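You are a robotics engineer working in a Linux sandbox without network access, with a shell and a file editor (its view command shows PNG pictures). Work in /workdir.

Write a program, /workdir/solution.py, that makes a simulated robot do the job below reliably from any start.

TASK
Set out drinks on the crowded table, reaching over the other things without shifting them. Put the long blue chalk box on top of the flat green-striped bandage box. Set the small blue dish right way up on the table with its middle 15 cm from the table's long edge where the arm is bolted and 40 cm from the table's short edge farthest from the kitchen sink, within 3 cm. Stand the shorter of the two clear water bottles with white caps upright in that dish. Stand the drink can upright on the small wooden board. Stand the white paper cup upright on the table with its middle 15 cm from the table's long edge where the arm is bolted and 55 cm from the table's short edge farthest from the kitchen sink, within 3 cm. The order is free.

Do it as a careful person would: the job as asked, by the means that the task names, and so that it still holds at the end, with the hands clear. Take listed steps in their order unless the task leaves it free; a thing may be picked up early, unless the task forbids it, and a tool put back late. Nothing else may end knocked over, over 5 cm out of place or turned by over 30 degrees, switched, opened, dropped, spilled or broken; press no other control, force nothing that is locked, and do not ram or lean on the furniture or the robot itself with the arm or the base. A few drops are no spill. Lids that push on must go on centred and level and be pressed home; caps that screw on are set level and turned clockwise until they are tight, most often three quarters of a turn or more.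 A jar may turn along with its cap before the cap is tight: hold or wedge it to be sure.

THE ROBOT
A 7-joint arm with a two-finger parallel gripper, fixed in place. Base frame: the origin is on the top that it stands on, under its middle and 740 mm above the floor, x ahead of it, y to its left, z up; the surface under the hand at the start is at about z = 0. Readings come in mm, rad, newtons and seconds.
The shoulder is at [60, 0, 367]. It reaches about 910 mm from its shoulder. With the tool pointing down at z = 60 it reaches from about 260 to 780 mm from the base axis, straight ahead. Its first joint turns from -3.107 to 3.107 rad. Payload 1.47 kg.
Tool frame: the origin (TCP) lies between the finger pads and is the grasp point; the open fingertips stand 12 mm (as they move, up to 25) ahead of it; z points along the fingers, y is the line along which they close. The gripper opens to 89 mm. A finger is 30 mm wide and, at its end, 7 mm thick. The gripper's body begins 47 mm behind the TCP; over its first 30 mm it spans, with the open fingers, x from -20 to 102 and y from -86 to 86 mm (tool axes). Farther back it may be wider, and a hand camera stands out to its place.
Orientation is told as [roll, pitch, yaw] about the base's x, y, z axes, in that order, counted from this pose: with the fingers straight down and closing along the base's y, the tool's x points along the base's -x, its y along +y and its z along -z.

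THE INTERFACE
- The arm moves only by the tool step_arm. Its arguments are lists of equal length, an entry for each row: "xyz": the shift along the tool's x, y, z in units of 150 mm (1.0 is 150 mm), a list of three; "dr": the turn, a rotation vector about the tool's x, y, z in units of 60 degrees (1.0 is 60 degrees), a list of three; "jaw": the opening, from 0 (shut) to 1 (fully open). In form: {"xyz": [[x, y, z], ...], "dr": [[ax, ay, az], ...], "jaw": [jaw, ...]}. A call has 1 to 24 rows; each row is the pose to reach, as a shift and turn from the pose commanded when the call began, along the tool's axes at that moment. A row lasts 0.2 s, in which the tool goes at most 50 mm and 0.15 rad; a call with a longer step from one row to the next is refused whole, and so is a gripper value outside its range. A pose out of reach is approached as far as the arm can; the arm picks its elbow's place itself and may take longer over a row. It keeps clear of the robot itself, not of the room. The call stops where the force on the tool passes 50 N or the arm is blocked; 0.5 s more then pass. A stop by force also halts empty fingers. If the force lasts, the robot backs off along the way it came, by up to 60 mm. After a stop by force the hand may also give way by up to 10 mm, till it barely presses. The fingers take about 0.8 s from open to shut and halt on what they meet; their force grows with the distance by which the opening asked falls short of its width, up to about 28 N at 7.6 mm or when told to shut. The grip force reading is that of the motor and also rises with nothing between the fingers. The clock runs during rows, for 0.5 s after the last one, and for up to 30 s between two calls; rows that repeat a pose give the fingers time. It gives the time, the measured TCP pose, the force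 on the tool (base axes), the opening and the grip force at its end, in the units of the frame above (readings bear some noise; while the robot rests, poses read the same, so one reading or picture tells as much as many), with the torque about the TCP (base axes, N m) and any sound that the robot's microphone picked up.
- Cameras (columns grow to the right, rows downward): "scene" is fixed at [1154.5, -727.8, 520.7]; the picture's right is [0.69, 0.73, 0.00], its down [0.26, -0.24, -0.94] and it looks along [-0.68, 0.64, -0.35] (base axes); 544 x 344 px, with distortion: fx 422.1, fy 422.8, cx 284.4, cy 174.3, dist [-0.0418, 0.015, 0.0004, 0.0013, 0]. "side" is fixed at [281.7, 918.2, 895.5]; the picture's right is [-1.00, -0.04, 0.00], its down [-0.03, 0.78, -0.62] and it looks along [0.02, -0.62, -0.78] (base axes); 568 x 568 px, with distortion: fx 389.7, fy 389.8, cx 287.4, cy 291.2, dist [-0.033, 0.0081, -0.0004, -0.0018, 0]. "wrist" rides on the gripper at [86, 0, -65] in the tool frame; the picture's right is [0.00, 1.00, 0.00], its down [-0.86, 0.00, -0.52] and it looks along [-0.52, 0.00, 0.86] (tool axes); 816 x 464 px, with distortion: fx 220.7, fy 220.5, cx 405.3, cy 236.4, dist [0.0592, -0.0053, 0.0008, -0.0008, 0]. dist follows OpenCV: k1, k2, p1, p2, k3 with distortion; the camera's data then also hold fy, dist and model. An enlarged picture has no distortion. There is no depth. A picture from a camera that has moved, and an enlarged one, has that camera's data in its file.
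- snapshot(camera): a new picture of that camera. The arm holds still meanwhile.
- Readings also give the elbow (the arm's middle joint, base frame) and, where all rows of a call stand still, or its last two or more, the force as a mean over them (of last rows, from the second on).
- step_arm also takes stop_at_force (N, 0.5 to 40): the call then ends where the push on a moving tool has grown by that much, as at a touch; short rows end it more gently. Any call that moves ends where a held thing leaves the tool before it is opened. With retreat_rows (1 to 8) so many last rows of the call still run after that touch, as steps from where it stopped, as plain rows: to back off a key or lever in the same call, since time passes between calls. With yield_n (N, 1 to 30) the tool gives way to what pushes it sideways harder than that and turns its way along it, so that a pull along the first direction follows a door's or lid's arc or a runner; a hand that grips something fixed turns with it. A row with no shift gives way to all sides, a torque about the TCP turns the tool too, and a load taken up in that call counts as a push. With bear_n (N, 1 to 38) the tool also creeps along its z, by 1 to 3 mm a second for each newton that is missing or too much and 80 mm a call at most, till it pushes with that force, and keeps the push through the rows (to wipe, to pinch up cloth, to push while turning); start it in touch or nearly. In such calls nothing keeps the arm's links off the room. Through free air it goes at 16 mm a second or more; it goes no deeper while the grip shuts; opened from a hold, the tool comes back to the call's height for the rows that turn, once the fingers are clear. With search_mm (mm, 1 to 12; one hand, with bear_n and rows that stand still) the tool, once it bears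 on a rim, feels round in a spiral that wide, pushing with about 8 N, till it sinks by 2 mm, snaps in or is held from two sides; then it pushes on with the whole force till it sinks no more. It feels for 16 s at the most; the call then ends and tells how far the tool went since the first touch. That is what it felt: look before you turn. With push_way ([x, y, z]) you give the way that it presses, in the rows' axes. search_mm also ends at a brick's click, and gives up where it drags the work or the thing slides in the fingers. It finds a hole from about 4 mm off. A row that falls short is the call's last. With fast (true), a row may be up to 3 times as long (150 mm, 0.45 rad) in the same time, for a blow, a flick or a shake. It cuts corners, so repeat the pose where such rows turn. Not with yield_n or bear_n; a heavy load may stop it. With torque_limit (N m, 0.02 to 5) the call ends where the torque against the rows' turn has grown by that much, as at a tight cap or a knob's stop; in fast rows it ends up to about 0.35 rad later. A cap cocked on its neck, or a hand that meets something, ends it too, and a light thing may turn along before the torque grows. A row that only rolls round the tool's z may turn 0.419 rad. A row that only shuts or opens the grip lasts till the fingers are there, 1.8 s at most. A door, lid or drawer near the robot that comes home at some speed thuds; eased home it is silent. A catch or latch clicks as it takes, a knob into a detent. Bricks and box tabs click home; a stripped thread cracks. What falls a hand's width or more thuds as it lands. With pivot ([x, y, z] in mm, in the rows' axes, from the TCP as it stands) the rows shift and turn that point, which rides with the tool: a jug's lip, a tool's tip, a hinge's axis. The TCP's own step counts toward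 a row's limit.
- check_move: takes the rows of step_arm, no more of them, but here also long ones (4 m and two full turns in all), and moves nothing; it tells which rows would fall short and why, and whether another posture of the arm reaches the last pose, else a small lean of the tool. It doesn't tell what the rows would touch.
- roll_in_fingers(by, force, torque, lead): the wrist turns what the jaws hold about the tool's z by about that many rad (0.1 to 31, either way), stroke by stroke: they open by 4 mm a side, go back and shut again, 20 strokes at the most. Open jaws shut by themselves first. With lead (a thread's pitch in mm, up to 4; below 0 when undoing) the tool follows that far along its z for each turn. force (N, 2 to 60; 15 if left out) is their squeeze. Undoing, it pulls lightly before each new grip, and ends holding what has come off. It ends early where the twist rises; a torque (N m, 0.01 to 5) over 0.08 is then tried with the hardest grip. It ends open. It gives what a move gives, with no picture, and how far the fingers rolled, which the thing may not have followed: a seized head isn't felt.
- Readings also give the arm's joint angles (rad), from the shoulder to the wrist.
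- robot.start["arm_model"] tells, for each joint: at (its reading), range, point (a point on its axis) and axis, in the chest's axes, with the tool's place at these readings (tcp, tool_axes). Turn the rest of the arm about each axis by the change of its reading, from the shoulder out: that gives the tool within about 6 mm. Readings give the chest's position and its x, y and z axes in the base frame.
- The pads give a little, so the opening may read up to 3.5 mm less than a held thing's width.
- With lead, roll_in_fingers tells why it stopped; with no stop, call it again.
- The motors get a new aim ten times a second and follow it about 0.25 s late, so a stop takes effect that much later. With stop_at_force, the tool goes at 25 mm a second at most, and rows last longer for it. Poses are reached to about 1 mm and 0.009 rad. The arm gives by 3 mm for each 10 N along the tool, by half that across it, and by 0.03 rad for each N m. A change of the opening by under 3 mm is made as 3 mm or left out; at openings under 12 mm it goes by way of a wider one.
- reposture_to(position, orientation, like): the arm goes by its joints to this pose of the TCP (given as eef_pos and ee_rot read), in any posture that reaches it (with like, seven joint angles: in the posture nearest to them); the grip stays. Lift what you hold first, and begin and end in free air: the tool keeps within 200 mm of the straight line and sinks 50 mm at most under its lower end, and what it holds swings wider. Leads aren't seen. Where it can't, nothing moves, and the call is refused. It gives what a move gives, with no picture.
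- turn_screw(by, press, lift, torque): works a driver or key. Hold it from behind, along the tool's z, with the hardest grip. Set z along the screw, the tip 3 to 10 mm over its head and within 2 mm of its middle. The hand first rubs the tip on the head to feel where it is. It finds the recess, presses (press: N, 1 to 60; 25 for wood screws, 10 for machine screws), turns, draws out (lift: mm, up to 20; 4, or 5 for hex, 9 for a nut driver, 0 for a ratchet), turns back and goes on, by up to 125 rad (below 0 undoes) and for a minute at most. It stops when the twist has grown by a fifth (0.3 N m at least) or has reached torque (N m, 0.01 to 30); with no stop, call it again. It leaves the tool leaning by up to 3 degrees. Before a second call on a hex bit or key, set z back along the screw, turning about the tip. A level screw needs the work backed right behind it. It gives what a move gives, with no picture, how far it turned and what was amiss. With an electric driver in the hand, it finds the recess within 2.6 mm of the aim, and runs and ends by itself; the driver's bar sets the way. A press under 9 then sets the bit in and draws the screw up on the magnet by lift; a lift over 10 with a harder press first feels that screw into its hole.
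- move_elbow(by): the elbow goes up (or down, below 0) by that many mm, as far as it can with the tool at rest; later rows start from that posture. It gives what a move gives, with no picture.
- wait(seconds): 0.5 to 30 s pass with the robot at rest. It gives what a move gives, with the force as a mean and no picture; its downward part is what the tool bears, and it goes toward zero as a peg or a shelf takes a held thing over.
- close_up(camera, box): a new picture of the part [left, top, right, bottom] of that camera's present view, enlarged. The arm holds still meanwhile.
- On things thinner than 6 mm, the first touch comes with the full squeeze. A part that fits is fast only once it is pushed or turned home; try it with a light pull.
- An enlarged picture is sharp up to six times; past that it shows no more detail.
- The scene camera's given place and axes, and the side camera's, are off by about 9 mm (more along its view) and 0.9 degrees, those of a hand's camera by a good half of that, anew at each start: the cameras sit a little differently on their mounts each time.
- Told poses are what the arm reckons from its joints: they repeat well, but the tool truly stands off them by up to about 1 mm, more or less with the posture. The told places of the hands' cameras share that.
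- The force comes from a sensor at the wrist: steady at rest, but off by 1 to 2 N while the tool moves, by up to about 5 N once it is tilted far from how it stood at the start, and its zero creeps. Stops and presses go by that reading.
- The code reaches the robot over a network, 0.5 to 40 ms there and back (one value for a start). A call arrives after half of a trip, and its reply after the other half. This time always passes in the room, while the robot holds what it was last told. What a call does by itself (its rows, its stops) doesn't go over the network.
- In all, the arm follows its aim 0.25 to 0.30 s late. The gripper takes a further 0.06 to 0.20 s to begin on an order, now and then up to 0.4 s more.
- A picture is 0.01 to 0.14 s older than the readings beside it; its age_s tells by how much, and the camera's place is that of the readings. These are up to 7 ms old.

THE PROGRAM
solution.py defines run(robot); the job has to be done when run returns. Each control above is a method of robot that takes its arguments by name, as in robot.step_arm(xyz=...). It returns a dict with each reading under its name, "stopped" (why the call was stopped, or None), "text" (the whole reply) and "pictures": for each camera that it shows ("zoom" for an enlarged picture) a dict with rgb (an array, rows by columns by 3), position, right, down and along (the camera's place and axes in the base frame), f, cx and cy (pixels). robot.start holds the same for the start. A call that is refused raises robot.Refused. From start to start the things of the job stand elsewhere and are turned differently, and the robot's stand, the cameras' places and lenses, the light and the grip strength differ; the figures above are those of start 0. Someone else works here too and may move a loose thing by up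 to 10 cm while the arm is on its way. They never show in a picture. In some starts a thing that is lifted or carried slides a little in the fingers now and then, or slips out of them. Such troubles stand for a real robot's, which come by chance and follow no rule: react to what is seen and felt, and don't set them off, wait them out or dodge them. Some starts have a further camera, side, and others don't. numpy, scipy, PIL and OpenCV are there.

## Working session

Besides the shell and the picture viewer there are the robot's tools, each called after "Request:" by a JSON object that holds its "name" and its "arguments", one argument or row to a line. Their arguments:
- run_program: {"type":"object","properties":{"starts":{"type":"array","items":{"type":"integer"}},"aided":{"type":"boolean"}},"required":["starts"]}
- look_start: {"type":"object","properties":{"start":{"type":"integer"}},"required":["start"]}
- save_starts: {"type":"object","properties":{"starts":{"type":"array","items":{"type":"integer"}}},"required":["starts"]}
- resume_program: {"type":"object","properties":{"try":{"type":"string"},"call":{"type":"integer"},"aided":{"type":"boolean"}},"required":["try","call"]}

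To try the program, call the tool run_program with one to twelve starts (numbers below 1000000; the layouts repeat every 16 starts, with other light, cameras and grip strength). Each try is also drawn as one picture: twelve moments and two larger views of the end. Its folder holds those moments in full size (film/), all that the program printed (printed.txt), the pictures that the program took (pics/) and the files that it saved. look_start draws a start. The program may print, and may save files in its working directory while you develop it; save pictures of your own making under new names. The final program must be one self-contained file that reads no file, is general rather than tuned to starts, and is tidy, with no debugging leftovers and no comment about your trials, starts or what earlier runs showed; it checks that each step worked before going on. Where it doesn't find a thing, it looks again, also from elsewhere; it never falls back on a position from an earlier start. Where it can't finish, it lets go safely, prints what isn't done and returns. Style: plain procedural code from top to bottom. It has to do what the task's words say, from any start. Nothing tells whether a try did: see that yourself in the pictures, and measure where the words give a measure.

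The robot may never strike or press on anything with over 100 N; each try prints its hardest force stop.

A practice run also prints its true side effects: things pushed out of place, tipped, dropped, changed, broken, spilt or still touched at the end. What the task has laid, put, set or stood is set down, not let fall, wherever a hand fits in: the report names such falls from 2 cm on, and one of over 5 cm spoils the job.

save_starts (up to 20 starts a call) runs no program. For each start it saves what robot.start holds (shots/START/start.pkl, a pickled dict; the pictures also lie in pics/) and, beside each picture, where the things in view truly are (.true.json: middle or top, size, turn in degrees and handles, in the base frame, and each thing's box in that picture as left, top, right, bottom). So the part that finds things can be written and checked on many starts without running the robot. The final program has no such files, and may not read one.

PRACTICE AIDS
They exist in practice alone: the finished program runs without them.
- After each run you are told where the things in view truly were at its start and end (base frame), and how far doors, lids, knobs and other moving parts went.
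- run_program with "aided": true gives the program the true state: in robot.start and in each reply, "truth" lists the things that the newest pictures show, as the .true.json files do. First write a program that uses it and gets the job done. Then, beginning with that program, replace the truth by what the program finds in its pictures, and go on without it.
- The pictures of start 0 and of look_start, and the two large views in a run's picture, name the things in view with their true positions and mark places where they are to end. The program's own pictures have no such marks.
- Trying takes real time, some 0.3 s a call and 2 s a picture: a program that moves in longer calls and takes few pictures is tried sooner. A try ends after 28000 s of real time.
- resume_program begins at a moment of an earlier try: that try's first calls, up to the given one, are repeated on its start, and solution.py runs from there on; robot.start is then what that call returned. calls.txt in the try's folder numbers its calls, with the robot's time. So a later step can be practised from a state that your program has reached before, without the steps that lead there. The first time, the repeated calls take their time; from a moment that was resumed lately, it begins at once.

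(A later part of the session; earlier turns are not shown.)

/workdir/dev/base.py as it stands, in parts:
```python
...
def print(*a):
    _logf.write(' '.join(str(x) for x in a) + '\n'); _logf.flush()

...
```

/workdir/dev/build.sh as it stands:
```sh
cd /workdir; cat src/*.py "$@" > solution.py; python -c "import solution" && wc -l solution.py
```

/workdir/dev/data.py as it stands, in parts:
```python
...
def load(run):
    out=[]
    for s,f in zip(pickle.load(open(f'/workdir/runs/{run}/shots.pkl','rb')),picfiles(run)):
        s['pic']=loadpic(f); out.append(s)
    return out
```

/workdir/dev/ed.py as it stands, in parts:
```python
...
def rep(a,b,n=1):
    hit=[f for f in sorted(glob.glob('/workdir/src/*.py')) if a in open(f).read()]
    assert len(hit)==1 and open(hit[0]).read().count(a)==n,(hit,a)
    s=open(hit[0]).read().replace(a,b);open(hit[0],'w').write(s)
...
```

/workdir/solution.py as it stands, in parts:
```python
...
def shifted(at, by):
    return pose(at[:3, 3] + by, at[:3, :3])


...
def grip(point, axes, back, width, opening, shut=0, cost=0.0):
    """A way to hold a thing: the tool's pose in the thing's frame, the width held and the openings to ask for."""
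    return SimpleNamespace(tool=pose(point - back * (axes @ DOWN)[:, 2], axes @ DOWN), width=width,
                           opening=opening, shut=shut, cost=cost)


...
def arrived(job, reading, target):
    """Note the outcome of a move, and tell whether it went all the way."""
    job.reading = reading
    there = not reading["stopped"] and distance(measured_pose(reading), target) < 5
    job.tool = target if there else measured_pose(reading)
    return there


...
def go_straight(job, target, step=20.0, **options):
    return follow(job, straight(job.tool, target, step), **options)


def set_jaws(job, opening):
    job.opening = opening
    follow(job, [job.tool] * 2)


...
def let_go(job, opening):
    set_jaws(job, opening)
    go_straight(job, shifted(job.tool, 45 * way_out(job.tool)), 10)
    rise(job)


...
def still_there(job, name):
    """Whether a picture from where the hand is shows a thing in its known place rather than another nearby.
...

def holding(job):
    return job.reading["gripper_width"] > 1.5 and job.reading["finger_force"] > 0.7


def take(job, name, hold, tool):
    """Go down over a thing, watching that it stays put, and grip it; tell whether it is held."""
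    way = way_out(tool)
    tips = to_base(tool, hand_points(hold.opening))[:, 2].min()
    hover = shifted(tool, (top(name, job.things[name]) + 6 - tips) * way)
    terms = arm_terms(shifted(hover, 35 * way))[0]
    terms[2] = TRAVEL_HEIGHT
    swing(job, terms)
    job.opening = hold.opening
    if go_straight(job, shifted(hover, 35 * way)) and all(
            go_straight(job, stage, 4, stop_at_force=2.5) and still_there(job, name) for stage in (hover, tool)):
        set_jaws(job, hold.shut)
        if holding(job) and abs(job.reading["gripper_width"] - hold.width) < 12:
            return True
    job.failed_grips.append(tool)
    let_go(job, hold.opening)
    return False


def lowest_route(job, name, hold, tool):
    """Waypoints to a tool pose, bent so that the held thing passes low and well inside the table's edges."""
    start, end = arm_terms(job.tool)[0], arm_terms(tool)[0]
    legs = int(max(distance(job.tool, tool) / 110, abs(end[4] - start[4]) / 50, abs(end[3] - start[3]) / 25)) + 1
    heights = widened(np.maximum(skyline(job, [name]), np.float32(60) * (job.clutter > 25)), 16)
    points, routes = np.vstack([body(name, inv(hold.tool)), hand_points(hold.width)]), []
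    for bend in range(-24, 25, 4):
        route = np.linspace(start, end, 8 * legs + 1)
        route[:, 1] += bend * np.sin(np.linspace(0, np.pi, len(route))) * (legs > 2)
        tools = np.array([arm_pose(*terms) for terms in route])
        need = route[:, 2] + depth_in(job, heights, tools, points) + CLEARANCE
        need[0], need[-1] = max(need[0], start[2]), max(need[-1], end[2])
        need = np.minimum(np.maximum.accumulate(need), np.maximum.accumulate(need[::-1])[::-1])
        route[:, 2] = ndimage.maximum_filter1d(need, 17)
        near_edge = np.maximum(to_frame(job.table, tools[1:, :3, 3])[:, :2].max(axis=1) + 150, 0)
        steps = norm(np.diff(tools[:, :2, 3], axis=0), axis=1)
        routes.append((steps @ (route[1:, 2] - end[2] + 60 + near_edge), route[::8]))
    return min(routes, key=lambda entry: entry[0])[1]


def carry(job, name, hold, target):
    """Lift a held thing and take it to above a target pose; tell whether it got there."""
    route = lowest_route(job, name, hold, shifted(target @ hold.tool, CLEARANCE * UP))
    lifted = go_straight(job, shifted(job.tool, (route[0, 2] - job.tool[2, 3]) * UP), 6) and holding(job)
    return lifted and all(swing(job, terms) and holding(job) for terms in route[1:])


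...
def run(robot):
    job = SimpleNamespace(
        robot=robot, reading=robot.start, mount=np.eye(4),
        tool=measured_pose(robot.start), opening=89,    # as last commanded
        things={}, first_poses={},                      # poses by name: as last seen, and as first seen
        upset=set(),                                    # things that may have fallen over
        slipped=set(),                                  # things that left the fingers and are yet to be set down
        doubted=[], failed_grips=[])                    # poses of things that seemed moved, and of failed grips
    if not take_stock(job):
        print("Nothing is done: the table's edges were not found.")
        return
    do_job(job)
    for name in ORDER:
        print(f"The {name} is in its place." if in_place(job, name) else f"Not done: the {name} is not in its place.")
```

```bash
cd /workdir; cat dev/ed.py; cat > tmp/e.py <<'E'
exec(open('dev/ed.py').read())
rep('''    job.reading = reading
    there = not''','''    job.reading = reading
    job.gripping &= "left the tool" not in str(reading["stopped"])
    there = not''')
rep('''def holding(job):
    return job.reading["gripper_width"] > 1.5 and job.reading["finger_force"] > 0.7''','''def holding(job):
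    """Whether the grip has lasted; fingers that shut again on the edge of what has left them are no grip."""
    return job.gripping and job.reading["gripper_width"] > 1.5 and job.reading["finger_force"] > 0.7''')
rep('''        set_jaws(job, hold.shut)
''','''        set_jaws(job, hold.shut)
        job.gripping = True
''')
rep('''robot=robot, reading=robot.start, mount=np.eye(4),''','''robot=robot, reading=robot.start, mount=np.eye(4), gripping=False,''')
E
python3 tmp/e.py; sh dev/build.sh dev/harness.py; grep -n gripping solution.py
```

```text
import glob
def rep(a,b,n=1):
    hit=[f for f in sorted(glob.glob('/workdir/src/*.py')) if a in open(f).read()]
    assert len(hit)==1 and open(hit[0]).read().count(a)==n,(hit,a)
    s=open(hit[0]).read().replace(a,b);open(hit[0],'w').write(s)
def fn(name,new):
    import re
    for f in sorted(glob.glob('/workdir/src/*.py')):
        s=open(f).read();m=re.search(rf'^def {name}\(.*?\n\n\n',s,re.S|re.M)
        if m: open(f,'w').write(s[:m.start()]+(new.strip('\n')+'\n\n\n' if new else '')+s[m.end():]);return
    raise KeyError(name)
1307 solution.py
801:    job.gripping &= "left the tool" not in str(reading["stopped"])
1047:    return job.gripping and job.reading["gripper_width"] > 1.5 and job.reading["finger_force"] > 0.7
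1062:        job.gripping = True
1229:        robot=robot, reading=robot.start, mount=np.eye(4), gripping=False,
```

Request:
{"name": "run_program", "arguments": {
  "starts": [310,301],
  "aided": true
}}

```text
start 310: the program ran to its end; ended at 496 s after 390 calls; force stops 0; side effects: none; picture: runs/025_start310/film.png
truly, at the start (base frame, mm): blue chalk box middle [526.0, 207.0, 43.0], turned 43.0 degrees; bandage box middle [696.0, 390.0, 31.0], turned 33.0 degrees; blue dish middle [584.0, 276.0, 24.0], turned 45.0 degrees; bare table strip top [156.0, 156.0, 0.0], turned 45.0 degrees; small water bottle middle [805.0, 363.0, 63.0], turned -5.0 degrees; drink can middle [309.0, -9.0, 53.0], turned 56.0 degrees; small wooden board middle [545.0, 230.0, 6.0], turned 45.0 degrees; paper cup middle [791.0, -94.0, 80.0], turned 18.0 degrees
truly, at the end (base frame, mm): blue chalk box middle [694.0, 389.0, 59.0], turned 33.0 degrees; bandage box middle [696.0, 390.0, 31.0], turned 33.0 degrees; blue dish middle [340.0, 304.0, 13.0], turned 65.0 degrees; bare table strip top [156.0, 156.0, 0.0], turned 45.0 degrees; small water bottle middle [343.0, 307.0, 67.0], turned 20.0 degrees; drink can middle [545.0, 230.0, 64.0], turned 87.0 degrees; small wooden board middle [545.0, 230.0, 6.0], turned 45.0 degrees; paper cup middle [234.0, 197.0, 35.0], turned -136.0 degrees; small water bottle cap middle [343.0, 307.0, 128.0], turned 20.0 degrees; red wooden block middle [644.0, 316.0, 21.0], turned 45.0 degrees; large glasses case lid middle [718.0, 197.0, 45.0], turned to -0.0 degrees (shut 0.0, open 108.0); white memo pad middle [702.0, 382.0, 10.0], turned 37.0 degrees; large glasses case middle [718.0, 197.0, 14.0], turned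 -17.0 degrees; green cup middle [632.0, 91.0, 29.0], turned 100.0 degrees; water bottle cap middle [885.0, 266.0, 186.0], turned 10.0 degrees; green cup middle [815.0, 268.0, 29.0], turned -72.0 degrees
truly, parts that move: flashlight switch slides from 0 (shut) to 7 (open) mm: -0 at the start, -0 to -0 on the way, -0 at the end; red tin lid turns from 0 (shut) to 108 (open) degrees: -0 at the start, -0 to -0 on the way, -0 at the end; thick catalog cover turns from 0 (shut) to 175 (open) degrees: -0 at the start, -0 to -0 on the way, -0 at the end; large glasses case lid turns from 0 (shut) to 108 (open) degrees: -0 at the start, -0 to -0 on the way, -0 at the end; phone lid turns from 0 (shut) to 155 (open) degrees: -0 at the start, -0 to -0 on the way, -0 at the end
The chalk box is in its place.
The blue dish is in its place.
The drink can is in its place.
The paper cup is in its place.
The short water bottle is in its place.

start 301: the program ran to its end; ended at 439 s after 347 calls; force stops 0; side effects: none; picture: runs/025_start301/film.png
truly, at the start (base frame, mm): blue chalk box middle [526.0, 207.0, 43.0], turned 43.0 degrees; bandage box middle [696.0, 390.0, 31.0], turned 33.0 degrees; blue dish middle [584.0, 276.0, 24.0], turned 45.0 degrees; bare table strip top [156.0, 156.0, 0.0], turned 45.0 degrees; small water bottle middle [805.0, 363.0, 63.0], turned -5.0 degrees; drink can middle [292.0, -19.0, 53.0], turned -77.0 degrees; small wooden board middle [545.0, 230.0, 6.0], turned 45.0 degrees; paper cup middle [791.0, -94.0, 80.0], turned 18.0 degrees; low grey mug middle [538.0, 41.0, 32.0], turned 70.0 degrees; green cup middle [632.0, 91.0, 29.0], turned 100.0 degrees; white mug middle [584.0, -60.0, 42.0], turned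 -128.0 degrees; green cup middle [477.0, -122.0, 29.0], turned -139.0 degrees; toothbrush middle [685.0, -22.0, 69.0], turned 72.0 degrees; vitamin bottle cap middle [617.0, -120.0, 71.0], turned 150.0 degrees; marker cap middle [419.0, -182.0, 72.0], turned -24.0 degrees; red tin lid middle [675.0, -40.0, 52.0], turned to -0.0 degrees (shut 0.0, open 108.0)
truly, at the end (base frame, mm): blue chalk box middle [695.0, 388.0, 59.0], turned 33.0 degrees; bandage box middle [696.0, 390.0, 31.0], turned 33.0 degrees; blue dish middle [341.0, 302.0, 13.0], turned 65.0 degrees; bare table strip top [156.0, 156.0, 0.0], turned 45.0 degrees; small water bottle middle [344.0, 303.0, 67.0], turned 18.0 degrees; drink can middle [542.0, 226.0, 64.0], turned -53.0 degrees; small wooden board middle [545.0, 230.0, 6.0], turned 45.0 degrees; paper cup middle [234.0, 196.0, 35.0], turned -78.0 degrees; small water bottle cap middle [344.0, 303.0, 128.0], turned 18.0 degrees; red wooden block middle [644.0, 316.0, 21.0], turned 45.0 degrees; large glasses case lid middle [718.0, 197.0, 45.0], turned to -0.0 degrees (shut 0.0, open 108.0); white memo pad middle [702.0, 382.0, 10.0], turned 37.0 degrees; large glasses case middle [718.0, 197.0, 14.0], turned -17.0 degrees; green cup middle [632.0, 91.0, 29.0], turned 100.0 degrees; water bottle cap middle [885.0, 266.0, 186.0], turned 10.0 degrees; green cup middle [815.0, 268.0, 29.0], turned -72.0 degrees
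truly, parts that move: red tin lid turns from 0 (shut) to 108 (open) degrees: -0 at the start, -0 to -0 on the way, -0 at the end; flashlight switch slides from 0 (shut) to 7 (open) mm: -0 at the start, -0 to -0 on the way, -0 at the end; thick catalog cover turns from 0 (shut) to 175 (open) degrees: -0 at the start, -0 to -0 on the way, -0 at the end; large glasses case lid turns from 0 (shut) to 108 (open) degrees: -0 at the start, -0 to -0 on the way, -0 at the end; phone lid turns from 0 (shut) to 155 (open) degrees: -0 at the start, -0 to -0 on the way, -0 at the end
The chalk box is in its place.
The blue dish is in its place.
The drink can is in its place.
The paper cup is in its place.
The short water bottle is in its place.
```

```bash
cd /workdir; sh dev/build.sh; for s in 310 301; do echo == $s; grep -v "search\|still_there .* True" runs/025_start$s/log.txt | cut -c1-170; done
```

```text
1240 solution.py
== 310
  9 p3    10s find_table_colour [0.02,-0.3,4.99]
  9 p3    10s find_table [509.1,705.0,0.0] 45.0
 36 p12   40s find_mount [4.0,-2.1,9.4]
 36 p12   40s find_table [516.7,692.1,0.0] 44.9
 55 p18   88s plan chalk box cost 2.8 [503,24,55,32,17,10] w26/54
 64 p20  102s take chalk box True w26.0 ff21.4 q[0.4,0.6,0.0,2.1,2.4,0.2,-2.7]
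 66 p20  105s REFUSED reposture_to it found no way there; nothing moved
 73 p21  115s still_there bandage box FALSE 0.00 d0.0
 81 p23  122s is_lookalike bandage box 0.64 was 0.64
 81 p23  122s is_lookalike bandage box 0.63 was 0.64
 81 p23  122s is_lookalike bandage box 0.63 was 0.64
 81 p23  122s is_lookalike bandage box 0.63 was 0.64
 81 p23  122s is_lookalike bandage box 0.64 was 0.64
 81 p23  122s is_lookalike bandage box 0.63 was 0.64
 81 p23  122s is_lookalike bandage box 0.63 was 0.64
 81 p23  122s is_lookalike bandage box 0.63 was 0.64
 81 p23  122s find bandage box NOT FOUND
 81 p23  122s find bandage box NOT FOUND
 89 p24  137s    stopped: stopped in row 11: the force on the  [690,387,73] F [-0.4,-0.2,-0.2] w 26.0
 90 p24  138s set_down True [739,32,73,18,1,0] dz1.2 F[-0.4,-0.1,-0.1] q[0.5,1.1,0.0,1.2,-0.0,0.5,-0.0]
102 p27  149s work_on chalk box -> True
111 p30  158s plan blue dish cost 1.1 [545,28,43,17,90,0] w7/30
120 p32  172s take blue dish True w7.6 ff20.9 q[0.5,0.7,0.0,2.2,-0.0,-0.0,-1.5]
127 p32  183s    stopped: stopped in row 16: the force on the  [307,268,37] F [-0.4,-0.3,0.0] w 7.1
128 p32  184s set_down True [365,47,37,17,90,0] dz4.4 F[-0.5,-0.4,0.0] q[0.8,0.5,-0.0,2.8,-0.0,-0.4,-1.6]
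140 p35  197s work_on blue dish -> True
159 p41  215s plan drink can cost 0.4 [249,-2,78,-6,0,0] w53/80
168 p43  229s take drink can True w52.7 ff21.0 q[-0.0,0.1,-0.0,2.9,0.0,0.3,0.0]
169 p43  231s carry FALSE
181 p46  242s work_on drink can -> False
199 p52  262s plan drink can cost 0.4 [248,-2,77,-6,0,0] w53/80
208 p54  277s take drink can True w52.5 ff21.0 q[-0.0,0.1,0.0,2.9,-0.0,0.3,0.0]
218 p55  291s    stopped: stopped in row 18: the force on the  [544,229,88] F [-0.3,-0.1,-2.2] w 52.5
219 p55  292s set_down True [536,25,88,-6,0,0] dz-1.7 F[-0.5,-0.2,-2.1] q[0.4,0.6,0.0,1.9,-0.0,0.7,0.0]
231 p58  306s work_on drink can -> True
241 p61  320s plan paper cup cost 0.7 [703,-8,99,11,-75,3] w7/32
250 p63  334s take paper cup True w6.7 ff21.1 q[-0.2,1.0,0.0,1.3,0.1,0.7,1.2]
260 p63  352s    stopped: stopped in row 20: the force on the  [263,217,54] F [-0.1,-0.1,0.1] w 6.7
261 p63  353s set_down True [297,47,54,-11,77,2] dz-1.1 F[-0.3,-0.1,0.1] q[0.7,0.3,0.1,2.7,0.1,0.4,-1.4]
273 p66  367s work_on paper cup -> True
293 p72  386s plan short water bottle cost 1.3 [825,26,124,36,0,0] w30/58
302 p74  399s take short water bottle True w30.0 ff20.7 q[0.5,1.2,-0.0,1.0,0.0,0.3,-0.0]
313 p75  417s    stopped: stopped in row 20: the force on the  [338,301,135] F [-0.4,0.0,-0.1] w 29.6
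314 p75  418s set_down True [410,47,135,36,0,0] dz7.4 F[-0.3,0.0,0.0] q[0.8,0.3,0.0,2.9,0.0,-0.6,-0.0]
326 p78  430s work_on short water bottle -> True
390 p99  496s cpu 64
== 301
  9 p3    10s find_table_colour [0.03,-0.3,5.09]
  9 p3    10s find_table [518.6,699.6,0.0] 45.5
 36 p12   40s find_mount [0.8,-2.2,2.8]
 36 p12   40s find_table [516.2,690.8,0.0] 45.0
 55 p18   88s plan chalk box cost 2.8 [503,23,55,32,17,9] w26/54
 64 p20  102s take chalk box True w26.1 ff27.7 q[-0.5,1.0,1.0,2.4,0.8,-0.6,-1.6]
 70 p21  112s still_there bandage box FALSE 0.00 d0.0
 78 p23  119s is_lookalike bandage box 0.64 was 0.64
 78 p23  119s is_lookalike bandage box 0.63 was 0.64
 78 p23  119s is_lookalike bandage box 0.63 was 0.64
 78 p23  119s is_lookalike bandage box 0.64 was 0.64
 78 p23  119s is_lookalike bandage box 0.63 was 0.64
 78 p23  119s is_lookalike bandage box 0.63 was 0.64
 78 p23  119s find bandage box NOT FOUND
 78 p23  119s find bandage box NOT FOUND
 86 p24  133s    stopped: stopped in row 12: the force on the  [691,386,73] F [0.0,0.7,0.0] w 26.1
 87 p24  134s set_down True [739,31,73,18,1,0] dz0.2 F[-0.2,0.5,0.2] q[0.5,1.1,0.0,1.2,-0.0,0.5,-0.0]
 99 p27  146s work_on chalk box -> True
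108 p30  156s plan blue dish cost 1.0 [544,28,43,17,90,0] w7/30
117 p32  170s take blue dish True w7.5 ff28.2 q[0.5,0.7,0.0,2.2,-0.1,-0.0,-1.5]
124 p32  181s    stopped: stopped in row 15: the force on the  [307,266,38] F [-0.5,0.3,-0.1] w 7.2
125 p32  182s set_down True [363,47,38,17,90,0] dz5.5 F[-0.5,0.4,-0.2] q[0.8,0.5,0.0,2.8,0.0,-0.4,-1.6]
137 p35  195s work_on blue dish -> True
156 p41  214s plan drink can cost 0.7 [233,-5,78,-10,0,1] w53/80
165 p43  229s take drink can True w52.8 ff28.0 q[-0.1,0.0,-0.0,2.9,0.0,0.4,-0.0]
175 p44  242s    stopped: stopped in row 17: the force on the  [544,229,92] F [-0.2,0.8,-2.3] w 52.8
176 p44  243s set_down True [535,25,92,-12,0,0] dz2.2 F[-0.2,0.8,-2.1] q[0.4,0.7,0.0,1.7,-0.0,0.9,0.0]
188 p47  256s work_on drink can -> True
198 p50  267s plan paper cup cost 0.7 [703,-7,99,11,75,-3] w7/32
207 p52  282s take paper cup True w6.7 ff27.9 q[-0.1,1.0,-0.0,1.3,-0.1,0.7,-1.2]
217 p52  298s    stopped: stopped in row 17: the force on the  [249,228,58] F [-0.1,0.8,0.2] w 6.7
218 p52  299s set_down True [296,50,58,-11,-77,-3] dz3.1 F[-0.1,0.8,0.2] q[0.9,0.3,0.0,2.7,-0.1,0.4,1.5]
230 p55  312s work_on paper cup -> True
250 p61  331s plan short water bottle cost 1.3 [824,26,124,36,0,0] w30/58
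259 p63  344s take short water bottle True w29.9 ff28.0 q[0.5,1.2,-0.0,1.0,0.0,0.3,-0.0]
270 p64  363s    stopped: stopped in row 23: the force on the  [339,298,130] F [-0.2,-0.3,-0.1] w 29.6
271 p64  364s set_down True [409,47,130,36,0,0] dz2.1 F[-0.4,-0.2,-0.1] q[0.8,0.3,0.0,2.9,0.0,-0.7,-0.0]
283 p67  375s work_on short water bottle -> True
347 p88  439s cpu 55
```

```bash
cd /workdir; cat > dev/sheet.py <<'E'
import sys,glob
from PIL import Image,ImageDraw
run=sys.argv[1];want=[int(a) for a in sys.argv[2:]]
calls=[l.split() for l in open(f'/workdir/runs/{run}/calls.txt')]
cs=[int(c[0]) for c in calls if c[3]=='close_up']
pics=sorted(glob.glob(f'/workdir/runs/{run}/pics/*_zoom.png'),key=lambda p:int(p.split('/')[-1].split('_')[0]))
assert len(cs)==len(pics),(len(cs),len(pics))
w,h=440,250;n=3
o=Image.new('RGB',(w*n,h*((len(want)+n-1)//n)))
for i,c in enumerate(want):
    k=min(range(len(cs)),key=lambda k:abs(cs[k]-c))
    im=Image.open(pics[k]).convert('RGB').resize((w,h));ImageDraw.Draw(im).text((4,4),str(cs[k]),fill='red');o.paste(im,((i%n)*w,(i//n)*h))
o.save('/workdir/tmp/a.png')
E
python3 dev/sheet.py 023_start301 163 166 172 201 204 215 218 221 240 245 251 281 284 311 314 317 339 342
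```

```text
(no output)
```

View /workdir/tmp/a.png

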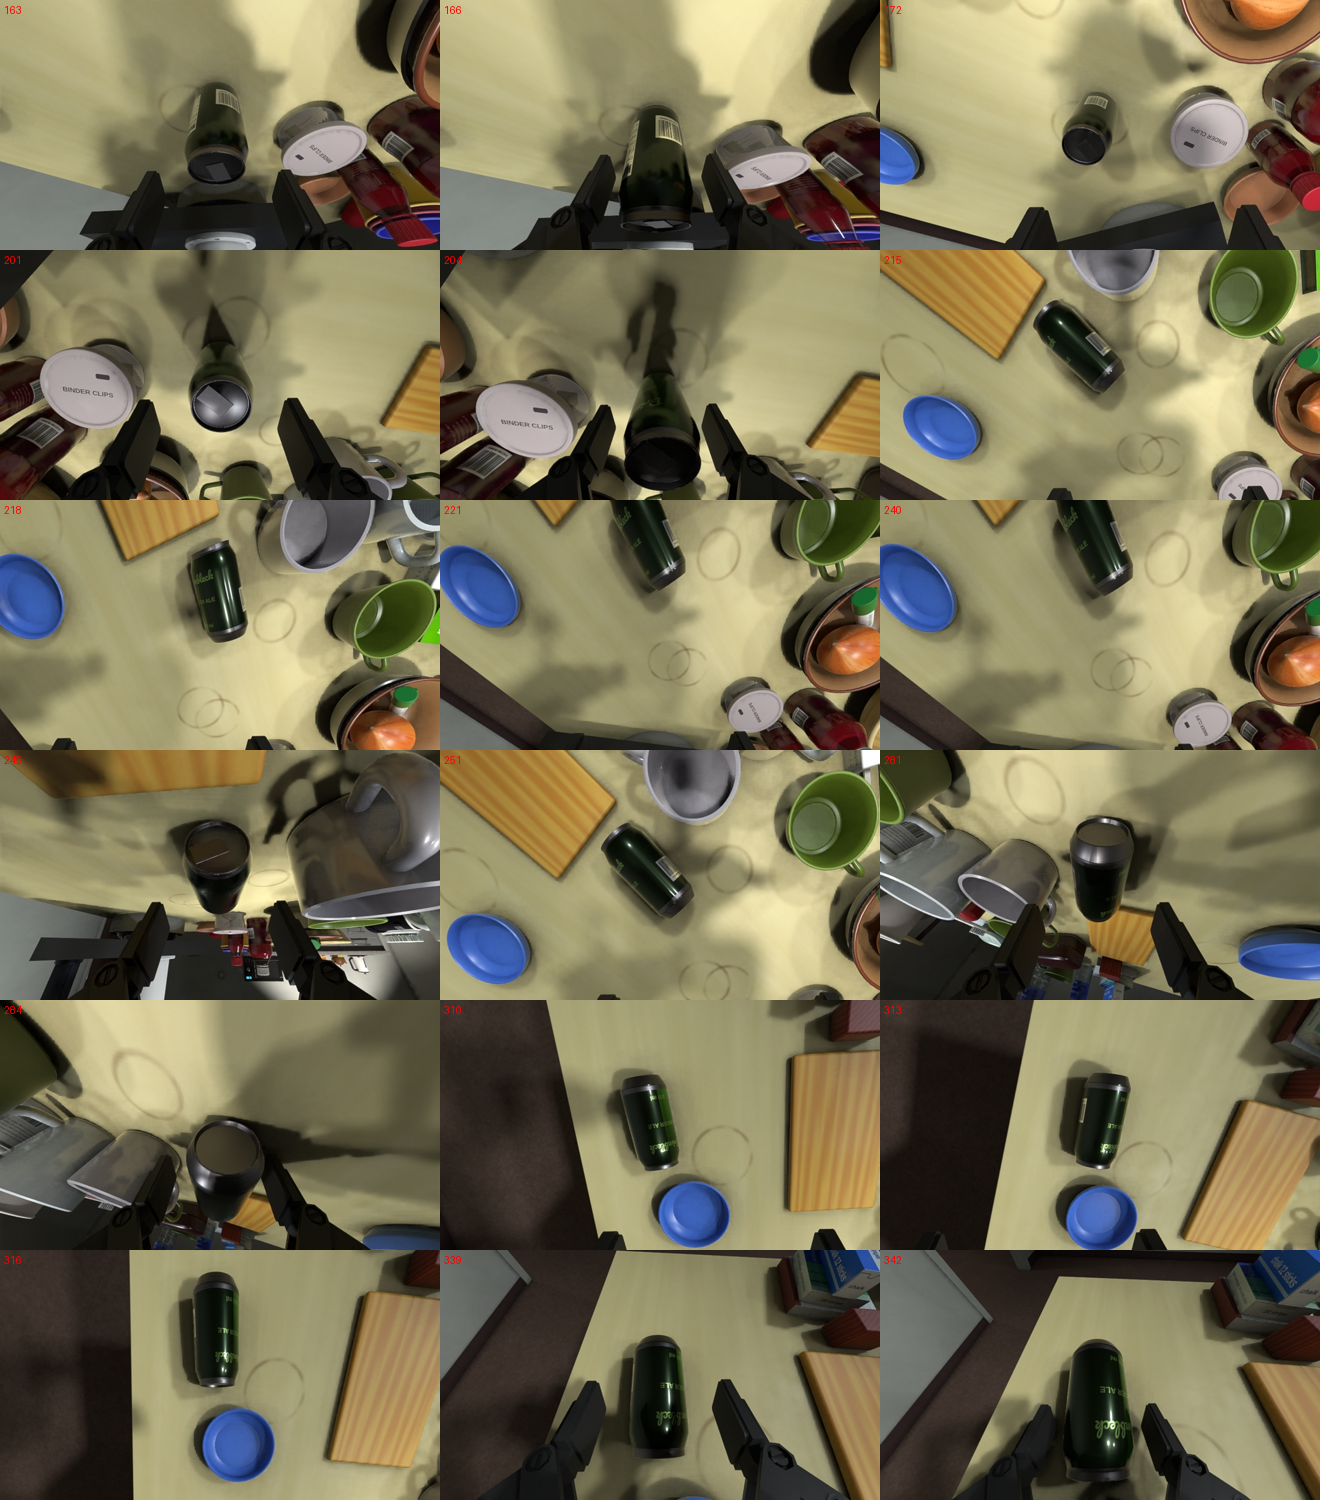

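```bash
cd /workdir; cat > tmp/speed.py <<'E'
import pickle,glob,numpy as np
rows=[]
for f in sorted(glob.glob('runs/02*/calls.pkl')+glob.glob('runs/017*/calls.pkl')):
    start,calls=pickle.load(open(f,'rb'))
    for (c0,k0,a),(c,kw,r) in zip(calls,calls[1:]):
        if c=='reposture_to' and a and r and c0 in('reposture_to','step_arm') and r['finger_force']>3:
            rows.append((np.linalg.norm(np.subtract(r['eef_pos'],a['eef_pos'])),np.abs(np.subtract(r['joint angles'],a['joint angles'])).max(),r['clock']-a['clock']))
rows=np.array(rows)
for lo,hi in ((0,.03),(.03,.06),(.06,.1),(.1,.15),(.15,.2),(.2,.3),(.3,.4),(.4,.6),(.6,1),(1,4)):
    s=rows[(rows[:,1]>=lo)&(rows[:,1]<hi)]
    if len(s): print(lo,hi,len(s),'dist',np.percentile(s[:,0],[10,50,90]).round(),'t',np.percentile(s[:,2],[10,50,90]).round(2))
E
python3 tmp/speed.py
```

```text
0.03 0.06 4 dist [16. 27. 28.] t [0.73 0.85 0.9 ]
0.06 0.1 10 dist [15. 44. 58.] t [0.8  0.9  1.71]
0.1 0.15 19 dist [44. 59. 89.] t [0.9  0.9  1.12]
0.15 0.2 27 dist [48. 86. 91.] t [0.9  1.   1.14]
0.2 0.3 84 dist [ 65.  87. 108.] t [1.   1.1  1.87]
0.3 0.4 89 dist [ 80.  96. 114.] t [1.1 1.2 1.4]
0.4 0.6 126 dist [ 26.  93. 110.] t [1.2  1.3  1.45]
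0.6 1 73 dist [14. 45. 93.] t [1.5 1.6 1.8]
1 4 18 dist [ 27.  72. 129.] t [2.07 2.45 2.96]
```

```bash
cd /workdir; sed -i 's/^w,h=440,250;n=3/w,h,n=(440,250,3) if len(want)>4 else (660,375,2)/' dev/sheet.py; python3 dev/sheet.py 023_start301 152 163 172 166
```

```text
(no output)
```

View /workdir/tmp/a.png

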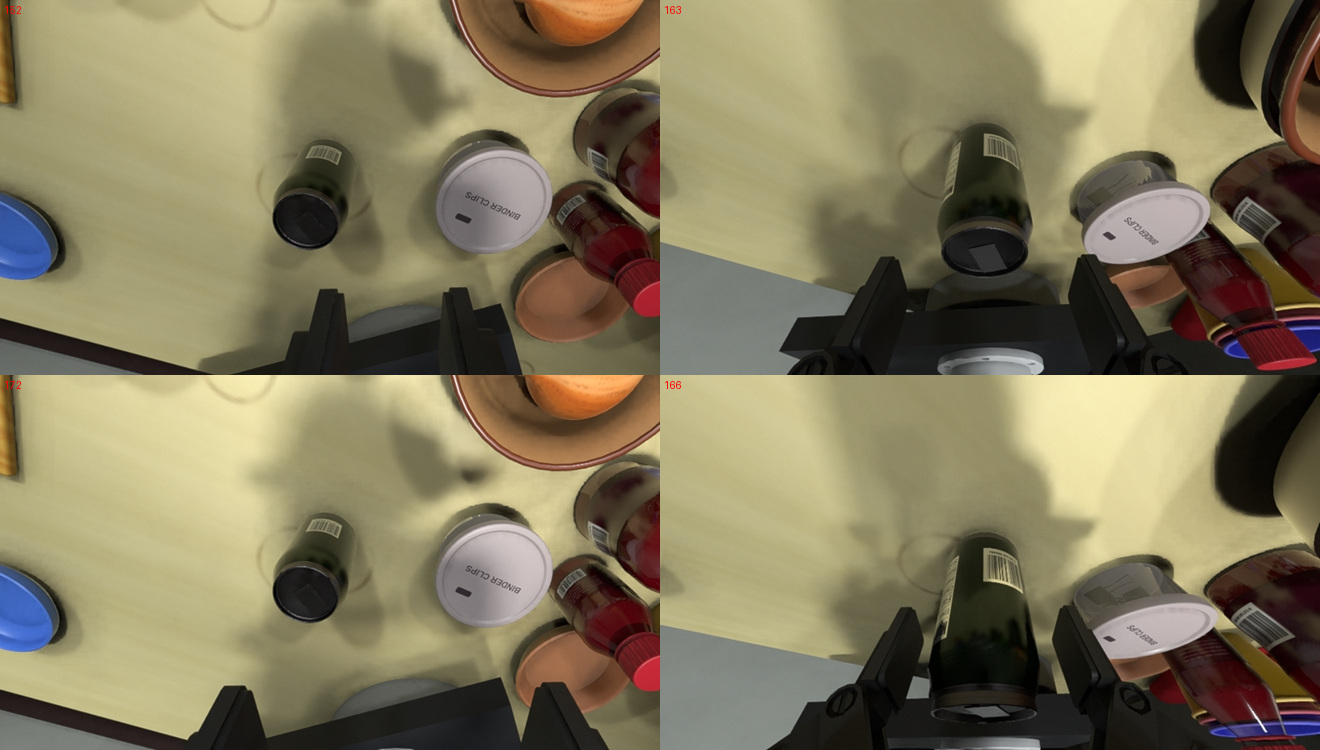

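```bash
cd /workdir; cat > tmp/e.py <<'E'
exec(open('dev/ed.py').read())
rep('''    if go_straight(job, shifted(hover, 35 * way)) and all(
            go_straight(job, stage, 4, stop_at_force=2.5) and still_there(job, name) for stage in (hover, tool)):
        set_jaws''','''    unhindered = go_straight(job, shifted(hover, 35 * way))
    for stage in (hover, tool):
        unhindered = unhindered and go_straight(job, stage, 4, stop_at_force=2.5)
        if unhindered and not still_there(job, name):
            let_go(job, hold.opening)
            return False
    if unhindered:
        set_jaws''')
rep('''near_edge), route[::8]))''','''near_edge), route[::4]))''')
rep('''"""Lift a held thing and take it to above a target pose; tell whether it got there."""''','''"""Lift a held thing and take it, in short and gentle moves, to above a target pose; tell whether it got there."""''')
E
python3 tmp/e.py; sh dev/build.sh; awk 'length>120' solution.py; cp solution.py cand2.py
```

```text
1245 solution.py
```

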